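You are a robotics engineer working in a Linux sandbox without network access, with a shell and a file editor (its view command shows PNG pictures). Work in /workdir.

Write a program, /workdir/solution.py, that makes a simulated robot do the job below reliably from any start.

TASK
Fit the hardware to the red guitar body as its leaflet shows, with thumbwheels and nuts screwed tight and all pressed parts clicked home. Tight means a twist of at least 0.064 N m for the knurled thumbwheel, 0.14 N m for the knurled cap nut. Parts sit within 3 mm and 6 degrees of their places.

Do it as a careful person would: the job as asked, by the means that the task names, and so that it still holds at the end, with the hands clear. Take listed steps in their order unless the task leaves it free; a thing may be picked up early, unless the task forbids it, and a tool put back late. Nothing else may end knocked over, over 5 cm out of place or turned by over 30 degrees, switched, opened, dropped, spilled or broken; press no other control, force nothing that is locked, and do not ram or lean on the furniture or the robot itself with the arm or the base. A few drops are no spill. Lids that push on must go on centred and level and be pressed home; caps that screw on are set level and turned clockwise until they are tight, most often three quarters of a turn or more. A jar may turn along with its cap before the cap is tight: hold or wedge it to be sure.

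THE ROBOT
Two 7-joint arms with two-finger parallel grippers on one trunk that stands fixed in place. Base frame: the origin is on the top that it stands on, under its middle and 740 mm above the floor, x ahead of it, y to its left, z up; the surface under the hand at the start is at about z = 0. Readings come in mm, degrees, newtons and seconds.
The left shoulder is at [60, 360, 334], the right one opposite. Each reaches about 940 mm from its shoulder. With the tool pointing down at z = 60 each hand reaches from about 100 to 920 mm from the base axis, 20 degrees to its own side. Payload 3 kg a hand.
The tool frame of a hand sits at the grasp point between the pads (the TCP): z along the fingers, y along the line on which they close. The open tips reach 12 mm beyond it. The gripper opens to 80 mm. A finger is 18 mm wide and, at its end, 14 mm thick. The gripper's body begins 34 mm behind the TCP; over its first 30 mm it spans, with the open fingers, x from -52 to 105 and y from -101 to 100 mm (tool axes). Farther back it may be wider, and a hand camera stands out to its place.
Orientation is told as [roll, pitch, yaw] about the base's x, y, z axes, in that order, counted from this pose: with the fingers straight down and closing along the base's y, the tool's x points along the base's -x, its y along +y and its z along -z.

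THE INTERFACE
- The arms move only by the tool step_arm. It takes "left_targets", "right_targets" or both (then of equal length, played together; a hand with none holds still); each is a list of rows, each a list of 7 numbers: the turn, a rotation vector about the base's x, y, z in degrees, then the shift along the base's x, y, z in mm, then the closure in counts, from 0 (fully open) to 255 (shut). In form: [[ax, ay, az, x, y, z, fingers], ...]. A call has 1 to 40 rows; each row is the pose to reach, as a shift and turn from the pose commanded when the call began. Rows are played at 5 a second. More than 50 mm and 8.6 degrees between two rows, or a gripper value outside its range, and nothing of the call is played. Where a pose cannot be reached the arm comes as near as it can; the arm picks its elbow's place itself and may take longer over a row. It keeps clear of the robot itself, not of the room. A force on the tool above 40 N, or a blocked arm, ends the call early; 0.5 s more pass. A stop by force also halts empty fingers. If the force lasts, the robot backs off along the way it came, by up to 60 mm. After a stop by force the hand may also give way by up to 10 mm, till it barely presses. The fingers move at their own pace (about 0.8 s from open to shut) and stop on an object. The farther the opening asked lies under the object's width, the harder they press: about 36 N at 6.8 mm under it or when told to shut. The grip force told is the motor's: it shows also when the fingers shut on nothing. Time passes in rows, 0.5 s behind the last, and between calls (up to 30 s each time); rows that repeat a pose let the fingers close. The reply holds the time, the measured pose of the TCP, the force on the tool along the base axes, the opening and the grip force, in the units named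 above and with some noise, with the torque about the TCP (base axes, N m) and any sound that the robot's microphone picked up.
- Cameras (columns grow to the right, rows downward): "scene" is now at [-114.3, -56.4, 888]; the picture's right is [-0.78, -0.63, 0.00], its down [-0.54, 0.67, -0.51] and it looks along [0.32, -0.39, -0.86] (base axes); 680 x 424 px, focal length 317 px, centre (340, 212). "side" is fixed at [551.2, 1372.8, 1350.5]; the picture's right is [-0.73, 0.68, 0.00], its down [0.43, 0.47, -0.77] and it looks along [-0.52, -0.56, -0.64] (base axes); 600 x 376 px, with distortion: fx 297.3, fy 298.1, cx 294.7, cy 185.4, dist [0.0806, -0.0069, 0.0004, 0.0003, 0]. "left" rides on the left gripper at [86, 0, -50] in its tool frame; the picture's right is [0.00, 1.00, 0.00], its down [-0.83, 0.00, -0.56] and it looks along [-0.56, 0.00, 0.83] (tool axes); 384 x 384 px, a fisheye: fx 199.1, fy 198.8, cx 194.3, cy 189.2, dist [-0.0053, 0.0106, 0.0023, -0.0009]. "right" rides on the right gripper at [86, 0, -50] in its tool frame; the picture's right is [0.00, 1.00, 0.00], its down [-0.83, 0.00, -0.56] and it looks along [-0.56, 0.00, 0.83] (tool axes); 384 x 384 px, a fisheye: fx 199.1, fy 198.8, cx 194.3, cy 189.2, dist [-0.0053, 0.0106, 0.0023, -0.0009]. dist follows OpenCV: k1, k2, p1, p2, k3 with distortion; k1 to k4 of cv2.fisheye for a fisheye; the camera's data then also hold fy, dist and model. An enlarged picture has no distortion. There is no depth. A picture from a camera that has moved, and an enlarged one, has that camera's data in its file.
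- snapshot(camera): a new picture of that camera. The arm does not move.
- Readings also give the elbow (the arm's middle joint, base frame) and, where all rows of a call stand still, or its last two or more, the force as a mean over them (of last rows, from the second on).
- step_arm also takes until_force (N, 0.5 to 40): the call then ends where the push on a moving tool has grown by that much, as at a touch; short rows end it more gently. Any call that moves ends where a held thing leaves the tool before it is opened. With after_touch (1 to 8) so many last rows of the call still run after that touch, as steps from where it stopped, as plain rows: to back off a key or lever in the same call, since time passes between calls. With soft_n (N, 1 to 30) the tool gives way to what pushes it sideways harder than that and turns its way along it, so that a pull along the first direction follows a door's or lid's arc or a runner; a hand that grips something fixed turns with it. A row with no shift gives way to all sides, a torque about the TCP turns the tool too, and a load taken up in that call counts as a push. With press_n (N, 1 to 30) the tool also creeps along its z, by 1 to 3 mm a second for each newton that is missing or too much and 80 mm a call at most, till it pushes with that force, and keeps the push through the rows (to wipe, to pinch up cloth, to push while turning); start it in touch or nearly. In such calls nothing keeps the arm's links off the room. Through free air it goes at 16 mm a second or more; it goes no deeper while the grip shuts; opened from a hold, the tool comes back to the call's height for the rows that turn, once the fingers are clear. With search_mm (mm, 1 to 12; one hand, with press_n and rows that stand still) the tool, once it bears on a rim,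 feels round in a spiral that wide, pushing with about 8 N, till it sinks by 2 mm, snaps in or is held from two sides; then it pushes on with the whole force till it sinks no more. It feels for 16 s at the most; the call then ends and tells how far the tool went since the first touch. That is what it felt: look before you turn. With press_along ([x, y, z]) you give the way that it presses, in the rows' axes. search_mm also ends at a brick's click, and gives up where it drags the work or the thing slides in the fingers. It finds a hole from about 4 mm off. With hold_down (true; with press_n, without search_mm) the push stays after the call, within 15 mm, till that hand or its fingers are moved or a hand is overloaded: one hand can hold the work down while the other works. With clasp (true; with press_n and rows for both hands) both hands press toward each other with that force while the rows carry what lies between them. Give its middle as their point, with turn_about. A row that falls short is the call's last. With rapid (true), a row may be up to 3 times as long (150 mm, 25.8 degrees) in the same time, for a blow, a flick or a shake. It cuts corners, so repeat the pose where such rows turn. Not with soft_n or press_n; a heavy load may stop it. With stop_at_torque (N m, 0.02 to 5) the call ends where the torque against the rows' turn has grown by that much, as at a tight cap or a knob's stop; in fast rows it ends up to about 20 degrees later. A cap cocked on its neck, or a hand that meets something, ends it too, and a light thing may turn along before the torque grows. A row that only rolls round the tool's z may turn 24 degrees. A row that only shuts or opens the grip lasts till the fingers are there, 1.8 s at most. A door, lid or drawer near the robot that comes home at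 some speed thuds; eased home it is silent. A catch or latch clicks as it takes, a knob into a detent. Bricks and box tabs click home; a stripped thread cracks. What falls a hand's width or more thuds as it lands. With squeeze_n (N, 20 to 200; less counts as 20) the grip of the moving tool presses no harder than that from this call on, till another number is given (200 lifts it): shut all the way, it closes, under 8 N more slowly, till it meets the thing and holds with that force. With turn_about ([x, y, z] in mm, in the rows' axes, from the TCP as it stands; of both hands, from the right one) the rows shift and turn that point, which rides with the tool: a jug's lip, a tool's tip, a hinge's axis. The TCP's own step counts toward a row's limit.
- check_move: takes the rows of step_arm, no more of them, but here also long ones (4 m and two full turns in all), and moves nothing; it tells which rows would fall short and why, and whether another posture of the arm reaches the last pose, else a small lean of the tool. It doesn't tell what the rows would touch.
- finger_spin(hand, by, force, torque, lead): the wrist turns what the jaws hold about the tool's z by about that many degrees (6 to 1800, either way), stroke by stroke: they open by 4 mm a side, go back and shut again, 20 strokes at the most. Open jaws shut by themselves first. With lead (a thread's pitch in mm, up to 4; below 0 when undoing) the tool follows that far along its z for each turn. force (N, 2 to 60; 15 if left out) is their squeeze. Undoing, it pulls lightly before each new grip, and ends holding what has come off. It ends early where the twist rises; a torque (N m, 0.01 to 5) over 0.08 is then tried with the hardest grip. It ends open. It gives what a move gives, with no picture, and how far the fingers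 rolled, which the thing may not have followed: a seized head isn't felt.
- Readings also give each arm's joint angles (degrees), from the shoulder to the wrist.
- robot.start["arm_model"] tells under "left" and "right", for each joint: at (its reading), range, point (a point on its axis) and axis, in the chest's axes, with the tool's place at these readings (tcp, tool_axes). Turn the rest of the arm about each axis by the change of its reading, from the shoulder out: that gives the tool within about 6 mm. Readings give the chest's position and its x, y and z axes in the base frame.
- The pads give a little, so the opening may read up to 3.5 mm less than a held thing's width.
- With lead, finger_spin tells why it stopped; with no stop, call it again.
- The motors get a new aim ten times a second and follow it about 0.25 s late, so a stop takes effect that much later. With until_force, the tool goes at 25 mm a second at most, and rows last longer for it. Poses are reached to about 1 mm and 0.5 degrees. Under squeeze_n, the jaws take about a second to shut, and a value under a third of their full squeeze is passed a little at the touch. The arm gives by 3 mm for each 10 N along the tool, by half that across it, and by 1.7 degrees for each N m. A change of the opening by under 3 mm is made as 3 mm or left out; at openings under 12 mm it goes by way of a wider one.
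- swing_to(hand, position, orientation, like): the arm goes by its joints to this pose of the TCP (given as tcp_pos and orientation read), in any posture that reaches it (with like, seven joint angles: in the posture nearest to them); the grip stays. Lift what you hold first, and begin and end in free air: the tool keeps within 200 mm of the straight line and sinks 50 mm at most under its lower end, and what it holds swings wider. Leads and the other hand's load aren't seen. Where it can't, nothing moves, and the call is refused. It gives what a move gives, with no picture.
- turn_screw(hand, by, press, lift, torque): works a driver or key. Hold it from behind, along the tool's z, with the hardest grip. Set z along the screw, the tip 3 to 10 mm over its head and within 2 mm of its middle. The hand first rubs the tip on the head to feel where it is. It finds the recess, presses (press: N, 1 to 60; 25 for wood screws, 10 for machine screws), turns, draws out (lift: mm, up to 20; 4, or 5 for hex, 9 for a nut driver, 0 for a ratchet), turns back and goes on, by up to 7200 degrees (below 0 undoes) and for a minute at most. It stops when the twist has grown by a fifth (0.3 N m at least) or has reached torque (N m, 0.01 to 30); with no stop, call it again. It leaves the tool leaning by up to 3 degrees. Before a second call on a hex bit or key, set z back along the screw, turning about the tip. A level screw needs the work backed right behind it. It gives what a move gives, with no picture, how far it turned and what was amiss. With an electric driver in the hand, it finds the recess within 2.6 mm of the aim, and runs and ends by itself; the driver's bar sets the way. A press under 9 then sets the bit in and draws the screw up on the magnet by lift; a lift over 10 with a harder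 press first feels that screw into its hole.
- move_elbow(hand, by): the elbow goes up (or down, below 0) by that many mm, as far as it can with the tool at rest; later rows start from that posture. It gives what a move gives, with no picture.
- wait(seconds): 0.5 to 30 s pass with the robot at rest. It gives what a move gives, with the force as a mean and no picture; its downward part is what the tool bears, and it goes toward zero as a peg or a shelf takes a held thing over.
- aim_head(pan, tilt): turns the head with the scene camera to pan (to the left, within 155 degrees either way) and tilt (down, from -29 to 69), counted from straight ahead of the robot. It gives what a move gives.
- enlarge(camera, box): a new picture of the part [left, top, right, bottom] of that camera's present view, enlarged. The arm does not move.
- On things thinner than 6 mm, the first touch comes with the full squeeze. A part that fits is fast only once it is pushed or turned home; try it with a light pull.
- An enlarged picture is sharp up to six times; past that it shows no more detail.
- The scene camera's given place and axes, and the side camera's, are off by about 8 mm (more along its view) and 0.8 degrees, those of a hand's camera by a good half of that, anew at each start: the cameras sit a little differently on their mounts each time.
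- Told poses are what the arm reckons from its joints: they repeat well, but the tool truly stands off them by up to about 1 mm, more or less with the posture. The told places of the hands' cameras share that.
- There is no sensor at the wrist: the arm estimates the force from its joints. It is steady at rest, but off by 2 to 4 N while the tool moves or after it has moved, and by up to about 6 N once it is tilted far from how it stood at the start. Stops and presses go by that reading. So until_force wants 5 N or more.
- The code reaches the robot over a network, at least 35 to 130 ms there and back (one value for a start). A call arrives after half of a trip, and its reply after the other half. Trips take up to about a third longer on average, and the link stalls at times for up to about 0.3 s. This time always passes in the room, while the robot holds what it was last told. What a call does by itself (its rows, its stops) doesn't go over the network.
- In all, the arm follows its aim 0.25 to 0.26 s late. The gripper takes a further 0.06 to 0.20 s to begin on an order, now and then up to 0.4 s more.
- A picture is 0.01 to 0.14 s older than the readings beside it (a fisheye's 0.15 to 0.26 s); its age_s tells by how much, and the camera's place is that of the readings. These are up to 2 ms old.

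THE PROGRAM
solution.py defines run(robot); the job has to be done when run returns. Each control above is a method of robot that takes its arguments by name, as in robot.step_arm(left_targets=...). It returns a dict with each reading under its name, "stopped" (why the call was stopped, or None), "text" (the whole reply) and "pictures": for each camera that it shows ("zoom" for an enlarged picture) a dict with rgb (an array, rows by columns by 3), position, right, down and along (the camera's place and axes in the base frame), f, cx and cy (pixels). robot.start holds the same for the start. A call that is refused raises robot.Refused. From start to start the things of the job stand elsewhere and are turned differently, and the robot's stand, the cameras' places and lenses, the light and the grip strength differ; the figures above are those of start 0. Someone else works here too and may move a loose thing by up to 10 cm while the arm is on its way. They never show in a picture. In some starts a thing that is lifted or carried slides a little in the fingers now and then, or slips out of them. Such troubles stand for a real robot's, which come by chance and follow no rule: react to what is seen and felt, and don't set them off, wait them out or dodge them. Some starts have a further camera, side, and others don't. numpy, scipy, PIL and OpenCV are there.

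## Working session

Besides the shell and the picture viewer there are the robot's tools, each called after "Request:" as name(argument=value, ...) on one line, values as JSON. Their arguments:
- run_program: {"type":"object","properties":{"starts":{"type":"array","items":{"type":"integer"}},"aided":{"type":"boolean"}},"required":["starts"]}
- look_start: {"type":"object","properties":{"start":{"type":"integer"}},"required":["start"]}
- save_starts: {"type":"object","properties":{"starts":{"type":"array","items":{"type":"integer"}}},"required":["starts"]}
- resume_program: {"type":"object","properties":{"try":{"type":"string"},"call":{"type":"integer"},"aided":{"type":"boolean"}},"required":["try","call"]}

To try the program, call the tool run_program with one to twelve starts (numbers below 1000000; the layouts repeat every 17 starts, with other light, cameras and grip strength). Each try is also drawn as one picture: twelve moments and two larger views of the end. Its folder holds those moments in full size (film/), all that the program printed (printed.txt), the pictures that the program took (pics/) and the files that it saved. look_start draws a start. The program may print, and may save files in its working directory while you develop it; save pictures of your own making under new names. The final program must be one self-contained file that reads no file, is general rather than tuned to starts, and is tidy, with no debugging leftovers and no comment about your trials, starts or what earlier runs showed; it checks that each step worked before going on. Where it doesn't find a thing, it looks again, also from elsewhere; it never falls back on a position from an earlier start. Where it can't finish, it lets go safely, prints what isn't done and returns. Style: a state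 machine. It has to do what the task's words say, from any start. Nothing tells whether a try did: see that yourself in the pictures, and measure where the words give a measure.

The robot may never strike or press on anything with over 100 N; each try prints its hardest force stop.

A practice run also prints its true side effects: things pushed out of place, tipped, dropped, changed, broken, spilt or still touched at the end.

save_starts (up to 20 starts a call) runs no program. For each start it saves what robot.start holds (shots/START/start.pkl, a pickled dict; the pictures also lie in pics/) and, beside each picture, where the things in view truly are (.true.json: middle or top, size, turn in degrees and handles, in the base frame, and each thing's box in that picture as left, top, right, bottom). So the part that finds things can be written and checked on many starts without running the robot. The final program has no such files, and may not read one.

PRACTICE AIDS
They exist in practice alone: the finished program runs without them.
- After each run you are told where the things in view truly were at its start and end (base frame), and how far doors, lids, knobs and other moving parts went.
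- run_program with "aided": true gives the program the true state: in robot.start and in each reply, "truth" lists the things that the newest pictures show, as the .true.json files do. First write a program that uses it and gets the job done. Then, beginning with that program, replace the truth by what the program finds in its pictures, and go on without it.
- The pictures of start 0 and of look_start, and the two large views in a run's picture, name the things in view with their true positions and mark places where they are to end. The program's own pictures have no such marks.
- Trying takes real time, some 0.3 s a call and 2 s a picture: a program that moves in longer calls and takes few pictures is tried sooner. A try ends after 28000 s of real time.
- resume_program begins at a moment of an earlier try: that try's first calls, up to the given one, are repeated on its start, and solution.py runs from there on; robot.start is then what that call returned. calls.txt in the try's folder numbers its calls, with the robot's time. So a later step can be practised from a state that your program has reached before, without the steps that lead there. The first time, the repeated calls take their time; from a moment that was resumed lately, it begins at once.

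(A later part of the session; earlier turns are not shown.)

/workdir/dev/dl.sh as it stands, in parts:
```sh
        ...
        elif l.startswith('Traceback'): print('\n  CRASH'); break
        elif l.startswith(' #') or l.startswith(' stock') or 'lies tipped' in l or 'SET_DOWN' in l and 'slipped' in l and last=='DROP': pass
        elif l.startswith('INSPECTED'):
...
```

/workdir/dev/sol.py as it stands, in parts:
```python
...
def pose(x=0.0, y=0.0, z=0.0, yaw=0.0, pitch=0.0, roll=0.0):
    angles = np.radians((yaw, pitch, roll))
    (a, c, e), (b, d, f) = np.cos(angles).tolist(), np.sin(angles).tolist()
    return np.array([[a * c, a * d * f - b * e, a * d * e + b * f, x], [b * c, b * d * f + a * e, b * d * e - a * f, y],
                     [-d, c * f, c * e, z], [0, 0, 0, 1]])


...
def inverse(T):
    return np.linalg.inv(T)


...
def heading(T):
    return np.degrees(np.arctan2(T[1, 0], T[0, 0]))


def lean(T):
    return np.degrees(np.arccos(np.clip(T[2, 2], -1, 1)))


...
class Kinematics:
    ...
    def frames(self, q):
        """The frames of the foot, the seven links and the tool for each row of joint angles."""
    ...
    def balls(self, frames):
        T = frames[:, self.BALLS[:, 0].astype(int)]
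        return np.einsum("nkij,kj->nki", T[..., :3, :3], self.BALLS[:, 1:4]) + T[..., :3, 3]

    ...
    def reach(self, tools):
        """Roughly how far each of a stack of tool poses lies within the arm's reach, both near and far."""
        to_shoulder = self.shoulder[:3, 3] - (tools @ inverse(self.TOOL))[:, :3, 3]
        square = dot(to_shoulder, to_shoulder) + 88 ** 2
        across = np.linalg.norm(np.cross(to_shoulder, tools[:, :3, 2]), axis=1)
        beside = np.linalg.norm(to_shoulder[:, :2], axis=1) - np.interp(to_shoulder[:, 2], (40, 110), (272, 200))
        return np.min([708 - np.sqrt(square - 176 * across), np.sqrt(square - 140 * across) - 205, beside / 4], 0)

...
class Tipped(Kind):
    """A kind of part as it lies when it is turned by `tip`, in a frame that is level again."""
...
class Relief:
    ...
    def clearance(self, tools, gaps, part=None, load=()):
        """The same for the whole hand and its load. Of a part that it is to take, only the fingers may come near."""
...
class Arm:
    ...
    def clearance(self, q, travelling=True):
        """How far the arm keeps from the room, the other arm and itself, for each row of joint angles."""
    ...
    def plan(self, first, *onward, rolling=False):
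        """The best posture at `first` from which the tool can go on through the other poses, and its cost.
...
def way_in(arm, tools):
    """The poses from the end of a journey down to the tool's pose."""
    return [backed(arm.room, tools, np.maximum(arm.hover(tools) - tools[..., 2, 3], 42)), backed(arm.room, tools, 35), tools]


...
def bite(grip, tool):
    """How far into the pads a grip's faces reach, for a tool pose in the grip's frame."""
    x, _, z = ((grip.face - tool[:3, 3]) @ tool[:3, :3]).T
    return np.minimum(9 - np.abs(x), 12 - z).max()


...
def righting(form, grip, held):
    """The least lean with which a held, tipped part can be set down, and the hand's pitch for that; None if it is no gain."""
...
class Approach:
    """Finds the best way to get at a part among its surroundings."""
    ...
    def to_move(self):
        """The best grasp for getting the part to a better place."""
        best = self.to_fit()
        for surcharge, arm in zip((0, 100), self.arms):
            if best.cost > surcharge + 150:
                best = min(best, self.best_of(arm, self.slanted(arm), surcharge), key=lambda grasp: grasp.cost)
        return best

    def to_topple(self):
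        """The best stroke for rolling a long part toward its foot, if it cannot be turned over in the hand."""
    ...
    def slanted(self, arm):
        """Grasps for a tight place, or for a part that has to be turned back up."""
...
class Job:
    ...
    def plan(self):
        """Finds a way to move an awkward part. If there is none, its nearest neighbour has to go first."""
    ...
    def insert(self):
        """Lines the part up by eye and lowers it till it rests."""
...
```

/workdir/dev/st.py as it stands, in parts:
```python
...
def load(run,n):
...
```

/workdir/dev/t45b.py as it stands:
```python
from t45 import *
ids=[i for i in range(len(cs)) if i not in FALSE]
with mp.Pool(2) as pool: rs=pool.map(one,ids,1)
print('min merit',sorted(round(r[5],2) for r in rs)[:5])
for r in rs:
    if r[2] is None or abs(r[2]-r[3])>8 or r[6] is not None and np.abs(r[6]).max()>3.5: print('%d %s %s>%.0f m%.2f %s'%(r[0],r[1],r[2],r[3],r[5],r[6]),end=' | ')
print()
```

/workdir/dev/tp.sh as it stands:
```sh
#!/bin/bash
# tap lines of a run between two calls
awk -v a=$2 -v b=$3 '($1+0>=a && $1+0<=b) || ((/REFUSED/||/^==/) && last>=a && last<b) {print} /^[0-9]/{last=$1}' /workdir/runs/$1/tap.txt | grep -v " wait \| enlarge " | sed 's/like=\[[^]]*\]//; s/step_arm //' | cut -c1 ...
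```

Request:
run_program(starts=[408,409,411,413], aided=true)

```text
start 408: the program ran to its end; ended at 513 s after 357 calls; force stops 0; side effects: none; picture: runs/039_start408/film.png
truly, at the start (base frame, mm): gold pickup middle [143.0, -46.0, 10.0], turned 72.0 degrees; black pickup middle [213.0, -177.0, 10.0], turned 136.0 degrees; preamp battery middle [189.0, -374.0, 9.0], turned 98.0 degrees; guitar bridge middle [194.0, -528.0, 8.0], turned 47.0 degrees; gold tailpiece middle [151.0, -675.0, 7.0], turned 139.0 degrees; cream pickup ring middle [408.0, -82.0, 18.0], turned -81.0 degrees; cream pickup ring middle [421.0, -164.0, 18.0], turned -81.0 degrees; white pickguard middle [509.0, -106.0, 16.0], turned -81.0 degrees; four-pot control panel middle [287.0, -892.0, 15.0], turned 169.0 degrees; black control knob middle [226.0, -633.0, 9.0], turned -38.0 degrees; black control knob middle [291.0, -691.0, 9.0], turned 130.0 degrees; toggle switch middle [410.0, -766.0, 19.0], turned -3.0 degrees; gold output jack middle [233.0, -723.0, 13.0], turned 173.0 degrees; knurled thumbwheel middle [295.0, -751.0, 4.0], turned 135.0 degrees; knurled cap nut middle [422.0, -278.0, 8.0], turned -79.0 degrees; knurled cap nut middle [620.0, -131.0, 8.0], turned -64.0 degrees
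truly, at the end (base frame, mm): gold pickup middle [143.0, -46.0, 10.0], turned 72.0 degrees; black pickup middle [213.0, -177.0, 10.0], turned 136.0 degrees; preamp battery middle [189.0, -374.0, 9.0], turned 98.0 degrees; guitar bridge middle [194.0, -528.0, 8.0], turned 47.0 degrees; gold tailpiece middle [150.0, -757.0, 7.0], turned -120.0 degrees; cream pickup ring middle [408.0, -82.0, 18.0], turned -81.0 degrees; cream pickup ring middle [421.0, -164.0, 18.0], turned -81.0 degrees; white pickguard middle [509.0, -106.0, 16.0], turned -81.0 degrees; four-pot control panel middle [287.0, -892.0, 15.0], turned 169.0 degrees; toggle switch middle [410.0, -766.0, 19.0], turned -3.0 degrees; gold output jack middle [369.0, -413.0, 52.0], turned -149.0 degrees; knurled cap nut middle [422.0, -278.0, 8.0], turned -79.0 degrees; knurled cap nut middle [620.0, -131.0, 8.0], turned -64.0 degrees; guitar body leaflet middle [643.0, -475.0, 183.0], turned -90.0 degrees; switch holder middle [467.0, -770.0, 11.0], turned -91.0 degrees; ribbed parts board middle [459.0, -116.0, 7.0], turned -81.0 degrees
done 0/20, setbacks 3, 513 s, real 658, cpu 86

start 409: the program ran to its end; ended at 630 s after 388 calls; force stops 0; side effects: none; picture: runs/039_start409/film.png
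truly, at the start (base frame, mm): gold pickup middle [273.0, -34.0, 10.0], turned 69.0 degrees; black pickup middle [673.0, -174.0, 10.0], turned -65.0 degrees; preamp battery middle [281.0, -281.0, 9.0], turned 80.0 degrees; guitar bridge middle [184.0, -698.0, 8.0], turned 25.0 degrees; gold tailpiece middle [159.0, -587.0, 7.0], turned -161.0 degrees; cream pickup ring middle [396.0, -162.0, 18.0], turned -90.0 degrees; cream pickup ring middle [396.0, -246.0, 18.0], turned -90.0 degrees; white pickguard middle [492.0, -202.0, 16.0], turned -90.0 degrees; four-pot control panel middle [205.0, -794.0, 15.0], turned -179.0 degrees; black control knob middle [588.0, -792.0, 9.0], turned 40.0 degrees; black control knob middle [586.0, -746.0, 9.0], turned -173.0 degrees; black control knob middle [295.0, -696.0, 9.0], turned 13.0 degrees; black control knob middle [457.0, -881.0, 9.0], turned -78.0 degrees; toggle switch middle [384.0, -730.0, 26.0], turned 162.0 degrees; gold output jack middle [662.0, -736.0, 13.0], turned -30.0 degrees; knurled cap nut middle [383.0, -39.0, 8.0], turned 90.0 degrees
truly, at the end (base frame, mm): gold pickup middle [273.0, -34.0, 10.0], turned 69.0 degrees; black pickup middle [673.0, -174.0, 10.0], turned -65.0 degrees; preamp battery middle [281.0, -281.0, 9.0], turned 80.0 degrees; guitar bridge middle [184.0, -698.0, 8.0], turned 25.0 degrees; gold tailpiece middle [111.0, -738.0, 7.0], turned -90.0 degrees; cream pickup ring middle [396.0, -162.0, 18.0], turned -90.0 degrees; cream pickup ring middle [396.0, -246.0, 18.0], turned -90.0 degrees; white pickguard middle [492.0, -202.0, 16.0], turned -90.0 degrees; four-pot control panel middle [205.0, -794.0, 15.0], turned -179.0 degrees; black control knob middle [588.0, -792.0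, 9.0], turned 40.0 degrees; black control knob middle [586.0, -746.0, 9.0], turned -173.0 degrees; black control knob middle [295.0, -696.0, 9.0], turned 13.0 degrees; black control knob middle [457.0, -881.0, 9.0], turned -78.0 degrees; toggle switch middle [384.0, -730.0, 26.0], turned 162.0 degrees; orange switch cap middle [167.0, -576.0, 5.0], turned -4.0 degrees; gold output jack middle [662.0, -736.0, 13.0], turned -30.0 degrees
done 0/20, setbacks 1, 630 s, real 914, cpu 154

start 411: the program ran to its end; ended at 500 s after 357 calls; force stops 1, the hardest at 40 N; side effects: none; picture: runs/039_start411/film.png
truly, at the start (base frame, mm): gold pickup middle [246.0, 20.0, 10.0], turned -166.0 degrees; black pickup middle [201.0, -203.0, 10.0], turned -35.0 degrees; preamp battery middle [184.0, -397.0, 9.0], turned -84.0 degrees; guitar bridge middle [266.0, -704.0, 8.0], turned -83.0 degrees; gold tailpiece middle [156.0, -602.0, 7.0], turned -12.0 degrees; cream pickup ring middle [363.0, 16.0, 18.0], turned -77.0 degrees; cream pickup ring middle [382.0, -66.0, 18.0], turned -77.0 degrees; white pickguard middle [466.0, -2.0, 16.0], turned -77.0 degrees; four-pot control panel middle [320.0, -760.0, 15.0], turned 0.0 degrees; black control knob middle [549.0, -700.0, 9.0], turned -26.0 degrees; black control knob middle [626.0, -763.0, 9.0], turned -6.0 degrees; black control knob middle [592.0, -664.0, 9.0], turned 174.0 degrees; black control knob middle [343.0, -806.0, 9.0], turned 12.0 degrees; toggle switch middle [532.0, -632.0, 19.0], turned 19.0 degrees; orange switch cap middle [471.0, -774.0, 31.0], turned -84.0 degrees; gold output jack middle [361.0, -605.0, 13.0], turned 59.0 degrees
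truly, at the end (base frame, mm): gold pickup middle [187.0, 25.0, 10.0], turned -30.0 degrees; black pickup middle [201.0, -203.0, 10.0], turned -35.0 degrees; preamp battery middle [184.0, -397.0, 9.0], turned -84.0 degrees; guitar bridge middle [266.0, -704.0, 8.0], turned -83.0 degrees; gold tailpiece middle [156.0, -602.0, 7.0], turned -12.0 degrees; cream pickup ring middle [363.0, 16.0, 18.0], turned -77.0 degrees; cream pickup ring middle [382.0, -66.0, 18.0], turned -77.0 degrees; white pickguard middle [212.0, -105.0, 2.0], turned 177.0 degrees; four-pot control panel middle [320.0, -760.0, 15.0], turned 0.0 degrees; black control knob middle [549.0, -700.0, 9.0], turned -26.0 degrees; black control knob middle [626.0, -763.0, 9.0], turned -6.0 degrees; toggle switch middle [532.0, -632.0, 19.0], turned 19.0 degrees; knurled thumbwheel middle [131.0, -737.0, 4.0], turned -145.0 degrees; knurled cap nut middle [437.0, -179.0, 8.0], turned 83.0 degrees; knurled cap nut middle [572.0, 1.0, 8.0], turned 77.0 degrees; long gold pole piece middle [223.0, 134.0, 17.0], turned -90.0 degrees
done 0/20, setbacks 3, 500 s, real 586, cpu 40

start 413: the program ran to its end; ended at 407 s after 276 calls; force stops 1, the hardest at 40 N; side effects: gb tail is still touched; picture: runs/039_start413/film.png
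truly, at the start (base frame, mm): gold pickup middle [153.0, 92.0, 10.0], turned -156.0 degrees; black pickup middle [403.0, 199.0, 10.0], turned -14.0 degrees; preamp battery middle [177.0, -64.0, 9.0], turned 112.0 degrees; guitar bridge middle [213.0, -434.0, 8.0], turned 180.0 degrees; gold tailpiece middle [186.0, -603.0, 7.0], turned 102.0 degrees; cream pickup ring middle [345.0, 48.0, 18.0], turned -99.0 degrees; cream pickup ring middle [332.0, -35.0, 18.0], turned -99.0 degrees; white pickguard middle [434.0, -7.0, 16.0], turned -99.0 degrees; four-pot control panel middle [298.0, -666.0, 15.0], turned 5.0 degrees; black control knob middle [505.0, -578.0, 9.0], turned 64.0 degrees; black control knob middle [255.0, -477.0, 9.0], turned -66.0 degrees; black control knob middle [346.0, -564.0, 9.0], turned -165.0 degrees; black control knob middle [313.0, -519.0, 9.0], turned -145.0 degrees; toggle switch middle [599.0, -600.0, 19.0], turned -151.0 degrees; gold output jack middle [537.0, -682.0, 13.0], turned -108.0 degrees; knurled thumbwheel middle [521.0, -536.0, 4.0], turned 100.0 degrees
truly, at the end (base frame, mm): gold pickup middle [153.0, 92.0, 10.0], turned -156.0 degrees; black pickup middle [403.0, 199.0, 10.0], turned -14.0 degrees; preamp battery middle [177.0, -64.0, 9.0], turned 112.0 degrees; guitar bridge middle [213.0, -434.0, 8.0], turned 180.0 degrees; gold tailpiece middle [571.0, 62.0, 119.0], turned 60.0 degrees; cream pickup ring middle [345.0, 48.0, 18.0], turned -99.0 degrees; cream pickup ring middle [332.0, -35.0, 18.0], turned -99.0 degrees; white pickguard middle [434.0, -7.0, 16.0], turned -99.0 degrees; four-pot control panel middle [298.0, -666.0, 15.0], turned 5.0 degrees; black control knob middle [505.0, -578.0, 9.0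], turned 64.0 degrees; toggle switch middle [599.0, -600.0, 19.0], turned -151.0 degrees; gold output jack middle [45.0, -510.0, 12.0], turned -68.0 degrees; knurled thumbwheel middle [521.0, -536.0, 4.0], turned 100.0 degrees; knurled cap nut middle [555.0, -16.0, 8.0], turned -98.0 degrees; knurled thumbwheel middle [210.0, -317.0, 4.0], turned -90.0 degrees; knurled cap nut middle [519.0, -261.0, 8.0], turned -92.0 degrees
done 0/20, setbacks 14, 407 s, real 569, cpu 79
```

```bash
cd /workdir; sed -i "s/elif l.startswith(' #') or/elif l.startswith(' leads'): print(re.sub(r' leads #\\\\d+',' ',l),end='')\n        elif l.startswith(' #') or/" dev/dl.sh; bash dev/dl.sh 039_start408 039_start409 039_start411 039_start413
```

```text
===== 039_start408 SURV@31
TEST knob L@126 knob[291 -692 0] c38 tilt0 <<DROP knob at [361 -686 125]>> SEEK@148 /153 [243 -717 15]0.23 [233 -732 25]0.10 [374 -785 0]0.96 INSP@153
      => [374 -785 9] y-169 lie0 | [373 -784 9] y176.0 t0 
TEST output jack L@173 jack[233 -724 0] c37 tilt0 <<DROP output jack at [394 -389 156] guitar=True>> SEEK@200 /205 [289 -391 49]0.09 [347 -354 49]0.20 [370 -405 37]0.44 /208 [309 -663 49]0.06 [266 -598 49]0.11 [250 -554 49]0.09 [268 -535 49]0.16 [316 -529 49]0.21 [495 -581 49]0.10 [448 -514 49]0.03 [371 -410 37]0.77 INSP@208
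      => [370 -413 52] y17 lie128 | [369 -413 52] y-149.0 t129  L@222 tailpiece[151 -675 0] c80 wield tilt52 RAKE@239 <<RAKE (tailpiece): the swing was stopped: the held thing left the tool>> SEEK@243 /247 [304 -394 33]0.03 [364 -395 38]0.16 [353 -349 50]0.18 [395 -516 50]0.80 [395 -417 38]0.05 INSP@247
      => [398 -526 56] y84 lie0 | [398 -526 57] y-6.0 t180  L@261 tailpiece[398 -526 50] c47 tilt0 SD@279 L@288 tailpiece[151 -697 0] c96 wield tilt44 RAKE@309 SD@313 SEEK@327 /331 [367 -405 37]0.44 [358 -338 49]0.10 /334 [507 -591 49]0.03 [376 -412 37]0.40 /337 [587 -466 90]0.04 [590 -437 90]0.06 [504 -384 0]0.19 [545 -278 0]0.07 /340 /343 INSP@343
      => [370 -414 51] y17 lie128 | [369 -413 52] y-149.0 t129 
===== 039_start409 SURV@31
TEST switch cap L@126 switch cap[472 -818 22] c36 tilt0 <<DROP switch cap at [258 -594 122] guitar=True>> SEEK@153 /157 [545 -548 27]0.31 /160 [160 -581 13]0.67 [224 -602 0]0.93 INSP@160
      => [224 -602 5] y-144 lie90 | [224 -601 5] y-144.0 t90  L@178 tailpiece[158 -587 0] c146 tilt0 SD@201 L@214 tailpiece[110 -738 0] c77 wield tilt52 RAKE@231 stroke@239[224 -602][-18 44] c276 tilt21 stroke@255[222 -579][0 -9] c156 tilt18 stroke@273[223 -584][-1 -30] c301 tilt22 stroke@288[225 -597][7 -26] c122 tilt14 stroke@306[231 -617][6 -37] c254 tilt12 stroke@324[236 -627][-19 32] c140 tilt20 stroke@341[220 -596][-10 -24] c290 tilt16 stroke@356[219 -607][-36 46] c195 tilt25 stroke@369[197 -561][-30 -41] c292 tilt21 SD@376
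===== 039_start411 SURV@31
TEST skipped black pickup
TEST pickguard L@124 pickguard[466 -2 14] c32 tilt0 <<DROP pickguard at [295 -212 161]>> SEEK@152 /156 [233 -126 0]0.91 [447 -357 50]0.04 INSP@156
      => [211 -105 2] y-2 lie0 | [212 -105 2] y177.0 t0 
TEST thumbwheel L@174 thumbwheel[408 -629 0] c30 tilt0 <<DROP thumbwheel at [328 -480 122] guitar=True>> SEEK@203 /208 [275 -513 29]0.10 [331 -477 50]0.87 INSP@208
      => [329 -476 54] y95 lie0 | ?  L@222 thumbwheel[329 -476 50] c126 tilt11 SD@244
TEST gold pickup L@259 gold pu[246 21 0] c38 tilt0 <<DROP gold pickup at [378 -420 146] guitar=True>> SEEK@286 /290 [279 -531 32]0.02 [276 -483 28]0.04 [365 -407 49]0.51 /293 [292 -335 32]0.04 [361 -404 49]0.57 [338 -302 49]0.13 [404 -289 49]0.01 /297 [545 -575 35]0.02 [534 -497 0]0.02 [530 -528 0]0.03 [516 -551 0]0.02 INSP@297
      => [358 -404 67] y-140 lie93 | [358 -405 67] y49.0 t93  L@311 gold pu[358 -404 39] c-258 tilt18 SD@332 INSP@342
      => [187 25 10] y-120 lie0 | [187 25 10] y-30.0 t0 
===== 039_start413 SURV@32
TEST output jack L@128 jack[537 -682 0] c36 tilt0 <<DROP output jack at [222 -367 135]>> SEEK@158 /162 [118 -381 90]0.19 [213 -442 14]0.10 [214 -410 10]0.10 [260 -242 11]0.12 /165 [277 -391 28]0.06 /168 [269 -454 0]0.05 /172 /175 [276 -343 28]0.18 [278 -306 28]0.05 [357 -140 49]0.11 [419 -212 49]0.10 [418 -264 49]0.03 [457 -227 49]0.08 [543 -149 9]0.06 /178 /182 [60 -483 0]0.89 INSP@182
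      => [59 -482 13] y-10 lie59 | [59 -481 12] y1.0 t59  L@196 tailpiece[186 -603 0] c119 wield tilt52 RAKE@216 stroke@229[59 -483][-42 -36] c394 tilt31 stroke@242[26 -489][11 -53] c328 tilt32 <<RAKE (tailpiece): the hand does not get up: the arm was blocked>> <<RECOVER (tailpiece): the hand does not get up: the arm was blocked (hand on something outside)>> <<RECOVER (tailpiece): the hand does not get up: the arm was blocked (hand on something outside)>> <<RECOVER (tailpiece): the hand does not get up: the force on the tool passed its limit at 40 N (the readings ar>> <<RECOVER (tailpiece): the hand does not get up: the arm was blocked>> <<RECOVER (tailpiece): the hand does not get up: the arm was blocked>> <<RECOVER (tailpiece): the hand does not get up: the arm was blocked>> <<RECOVER (tailpiece): the hand does not get up: the arm was blocked>> <<RECOVER (tailpiece): the hand does not get up: the arm was blocked (hand on something outside)>> <<RECOVER (tailpiece): the hand does not get up: the arm was blocked>> <<RECOVER (tailpiece): the hand does not get up: the arm was blocked>> <<RECOVER (tailpiece): the hand does not get up: the arm was blocked (hand on something outside)>> <<RECOVER (tailpiece): the hand does not get up: the arm was blocked (hand on something outside)>> SD@266 <<SET_DOWN (tailpiece): it has turned by 11 degrees in the fingers>> <<GIVEN UP>>
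```

```bash
cd /workdir && cat > dev/t47.py <<'E'
# planner on a saved state: run, call of the CHOOSE state
from st import *
import time
def show(run,n):
    job=load(run,n); part=job.chores[-1]
    if isinstance(part.kind,Tipped): part.kind=Tipped(part.kind.upright,pose(*-part.kind.lie[:3,3])@part.kind.lie)
    a=Approach(job.arms,job.room,part,job.random); t=time.process_time()
    print(run,n,part.kind.name,part.pose[:3,3].round(),'lie%.0f yaw%.0f'%(lean(part.kind.lie),heading(part.pose)),'r%.0f'%np.linalg.norm(part.pose[:2,3]-job.right.foot))
    for arm in job.arms:
        gs=a.slanted(arm)
        for g in gs[:2]:
            T=part.pose@g.tool
            print('   %s w%.0f c%.0f tilt%.0f bite%.1f clear%.1f reach%.0f left%.0f plan%.0f'%(arm.side,g.grip.width,g.cost,180-lean(T),bite(g.grip,inverse(g.grip.frame)@g.tool),a.relief.clearance(T[None],np.array([g.gap]),part)[0],arm.kinematics.reach(T[None])[0],righting(part.kind,g.grip,inverse(g.tool))[0] if part.kind is not part.kind.upright else 0,arm.plan(*way_in(arm,T))[1]))
    g=a.to_move(); print('   move %.0f %s'%(g.cost,g.arm.side),'topple %.0f'%a.to_topple().cost,'cpu %.0f'%(time.process_time()-t))
    return job,a
if __name__=='__main__':
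    for x in sys.argv[1:]: r,n=x.split('@'); show(r,int(n))
E
grep -n "CHOOSE" runs/039_start408/log.txt | sed -n 3,5p; python3 dev/t47.py 039_start408@222 039_start409@178 039_start413@196; bash dev/tp.sh 039_start413 236 252 200
```

```text
22:INSPECTED knob [ 374. -785.    9.] yaw-169 lie0 -> CHOOSE | [226, -633, 9] y-38.0 t0 [373, -784, 9] y176.0 t0
24:  [167 223s cpu26] CHOOSE 
27:  [173 233s cpu26] CHOOSE 
039_start408 222 output jack [ 370. -413.   38.] lie128 yaw17 r315
   right w30 c581 tilt9 bite2.2 clear4.9 reach17 left73 plan128
   right w30 c603 tilt0 bite2.0 clear3.0 reach12 left74 plan157
   left w30 c724 tilt14 bite2.1 clear4.0 reach2 left82 plan92
   left w30 c724 tilt15 bite2.1 clear4.0 reach3 left83 plan91
   move 693 right topple inf cpu 8
039_start409 178 tailpiece [ 158. -587.    0.] lie0 yaw109 r247
   right w19 c0 tilt1 bite6.7 clear6.5 reach12 left0 plan155
   right w19 c0 tilt1 bite5.6 clear9.4 reach12 left0 plan187
   left w19 c95692 tilt53 bite-0.8 clear-14.5 reach-31 left0 planinf
   left w19 c95747 tilt52 bite-1.0 clear-14.8 reach-30 left0 planinf
   move 157 right topple inf cpu 7
039_start413 196 output jack [  59. -482.    0.] lie59 yaw-10 r122
   right w30 c-257 tilt33 bite5.2 clear5.9 reach9 left0 planinf
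   right w30 c-243 tilt36 bite5.2 clear18.0 reach12 left1 planinf
   left w30 c1014462 tilt0 bite-5.2 clear-78.0 reach-70 left1 planinf
   left w30 c1119685 tilt5 bite-3.3 clear-67.3 reach-85 left0 planinf
   move inf right topple inf cpu 8
236 347s right=7x[0.0, 0.0, 0.0, 26.0, -30.1, 90.8, 255.0] -> [121.0, -582.4, 151.1] F[-0.7, 0.2, -0.7] gap18.5 q[43, 82, -92, 161, 55, 93, -68] 
237 349s swing_to  -> [53.5, -638.2, 176.9] F[-0.8, 1.4, -1.1] gap18.5 q[28, 81, -100, 163, 63, 85, -44] 
241 364s swing_to  -> [65.4, -562.1, 149.4] F[-1.7, -0.3, -0.4] gap18.5 q[37, 89, -90, 165, 58, 98, -69] 
243 366s right=3x[0.0, -0.0, -0.0, -14.0, 26.3, -71.4, 255.0] -> [52.0, -535.5, 77.4] F[-1.5, -0.1, 0.8] gap18.5 q[38, 81, -75, 169, 71, 87, -66] 
245 368s right=1x[0.0, -0.0, -0.0, -0.5, -0.5, -0.0, 255.0] -> [51.0, -536.6, 77.2] F[-0.5, 0.0, 0.1] gap18.5 q[38, 81, -75, 169, 71, 87, -66] 
247 370s right=1x[0.0, -0.0, -0.0, 0.4, 0.6, 0.5, 255.0] -> [51.0, -536.1, 77.5] F[-1.1, 0.1, 0.6] gap18.5 q[38, 81, -75, 169, 71, 87, -66] 
249 373s right=4x[0.0, -0.0, -0.0, -5.6, 11.0, -29.8, 255.0] until_force=10 -> [45.4, -525.3, 49.3] F[-0.2, 0.6, 4.0] gap18.5 q[36, 80, -67, 169, 78, 84, -66] 
251 377s right=11x[0.0, 0.0, 0.0, 11.0, -53.1, -0.0, 255.0] until_force=12 -> [57.0, -577.9, 48.4] F[-1.6, 0.5, 0.7] gap18.5 q[27, 82, -70, 160, 74, 84, -67] 
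252 378s right=1x[0.0, 0.0, 0.0, -0.4, 2.0, 0.0, 255.0] -> [56.4, -576.7, 48.4] F[-1.0, 0.7, 0.7] gap18.5 q[27, 82, -70, 161, 74, 84, -67] 
```

```bash
cd /workdir && bash dev/tp.sh 039_start413 253 258 260; ls runs/039_start413/film | tr '\n' ' '; python3 - <<'E'
import sys; sys.path.insert(0,'/workdir/dev')
from st import *
job=load('039_start413',196); a=job.right
for q in ([27,82,-70,161,74,84,-67],):
    f=a.kinematics.frames(q); b=a.kinematics.balls(f)[0]
    for k in (11,14,17,20,23,26,28,29): print(k,a.kinematics.BALLS[k,[0,4]],b[k].round())
    print(a.clearance(np.array(q,float),False), job.room.guitar[:3,3])
E
```

```text
253 380s right=8x[0.0, 0.0, 0.0, 21.5, -40.8, 100.2, 255.0] -> [68.6, -597.3, 106.5] F[-2.2, 0.5, -0.6] gap18.5 q[28, 83, -82, 159, 62, 89, -67] the right wrist leant on something, up to 35 N / hardest press of base, trunk or arm so far: 33 N / stopped in row 
== RECOVER
254 381s right=4x[0.0, 0.0, 0.0, 9.1, -17.2, 42.3, 255.0] -> [69.5, -597.2, 108.7] F[-0.7, -0.2, -0.8] gap18.5 q[28, 82, -83, 159, 62, 90, -67] the right wrist leant on something, up to 29 N / hardest press of base, trunk or arm so far: 33 N / stopped in row 2
== RECOVER
255 382s right=3x[0.0, 0.0, 0.0, 8.6, -16.3, 40.1, 255.0] -> [70.4, -596.4, 111.7] F[-1.6, 0.8, 0.0] gap18.5 q[28, 82, -84, 159, 61, 90, -67] the right wrist leant on something, up to 34 N / hardest press of base, trunk or arm so far: 33 N / stopped in row 2: 
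== RECOVER
256 382s right=3x[0.0, 0.0, 0.0, 7.9, -15.0, 36.8, 255.0] -> [71.0, -597.4, 115.1] F[-0.3, 0.4, 0.7] gap18.5 q[28, 82, -84, 159, 61, 90, -67] the right wrist leant on something, up to 39 N / hardest press of base, trunk or arm so far: 33 N / stopped in row 2: 
== RECOVER
257 383s right=3x[0.0, 0.0, 0.0, 7.2, -13.7, 33.5, 255.0] -> [70.9, -597.4, 116.6] F[-1.2, 1.0, 0.1] gap18.5 q[28, 82, -84, 159, 60, 90, -67] the right wrist leant on something, up to 16 N / hardest press of base, trunk or arm so far: 33 N / stopped in row 2: 
== RECOVER
258 384s right=3x[0.0, 0.0, 0.0, 6.8, -13.0, 31.9, 255.0] -> [71.1, -597.1, 118.9] F[-0.6, -0.3, -0.3] gap18.5 q[29, 82, -85, 159, 60, 90, -67] the right wrist leant on something, up to 15 N / hardest press of base, trunk or arm so far: 33 N / stopped in row 2
00_0s.png 01_25s.png 02_44s.png 03_69s.png 04_87s.png 05_111s.png 06_131s.png 07_179s.png 08_211s.png 09_283s.png 10_344s.png 11_407s.png 11 [ 2. 60.] [ 207. -285.  357.]
14 [ 3. 62.] [ 375. -265.  299.]
17 [ 4. 60.] [ 379. -352.  351.]
20 [ 5. 50.] [ 323. -490.  263.]
23 [ 5. 55.] [ 232. -642.  193.]
26 [ 6. 52.] [ 152. -641.  239.]
28 [ 6. 50.] [ 116. -662.  212.]
29 [ 7. 46.] [  96. -633.  157.]
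[12.9] [ 380.27 -296.71   50.  ]
```

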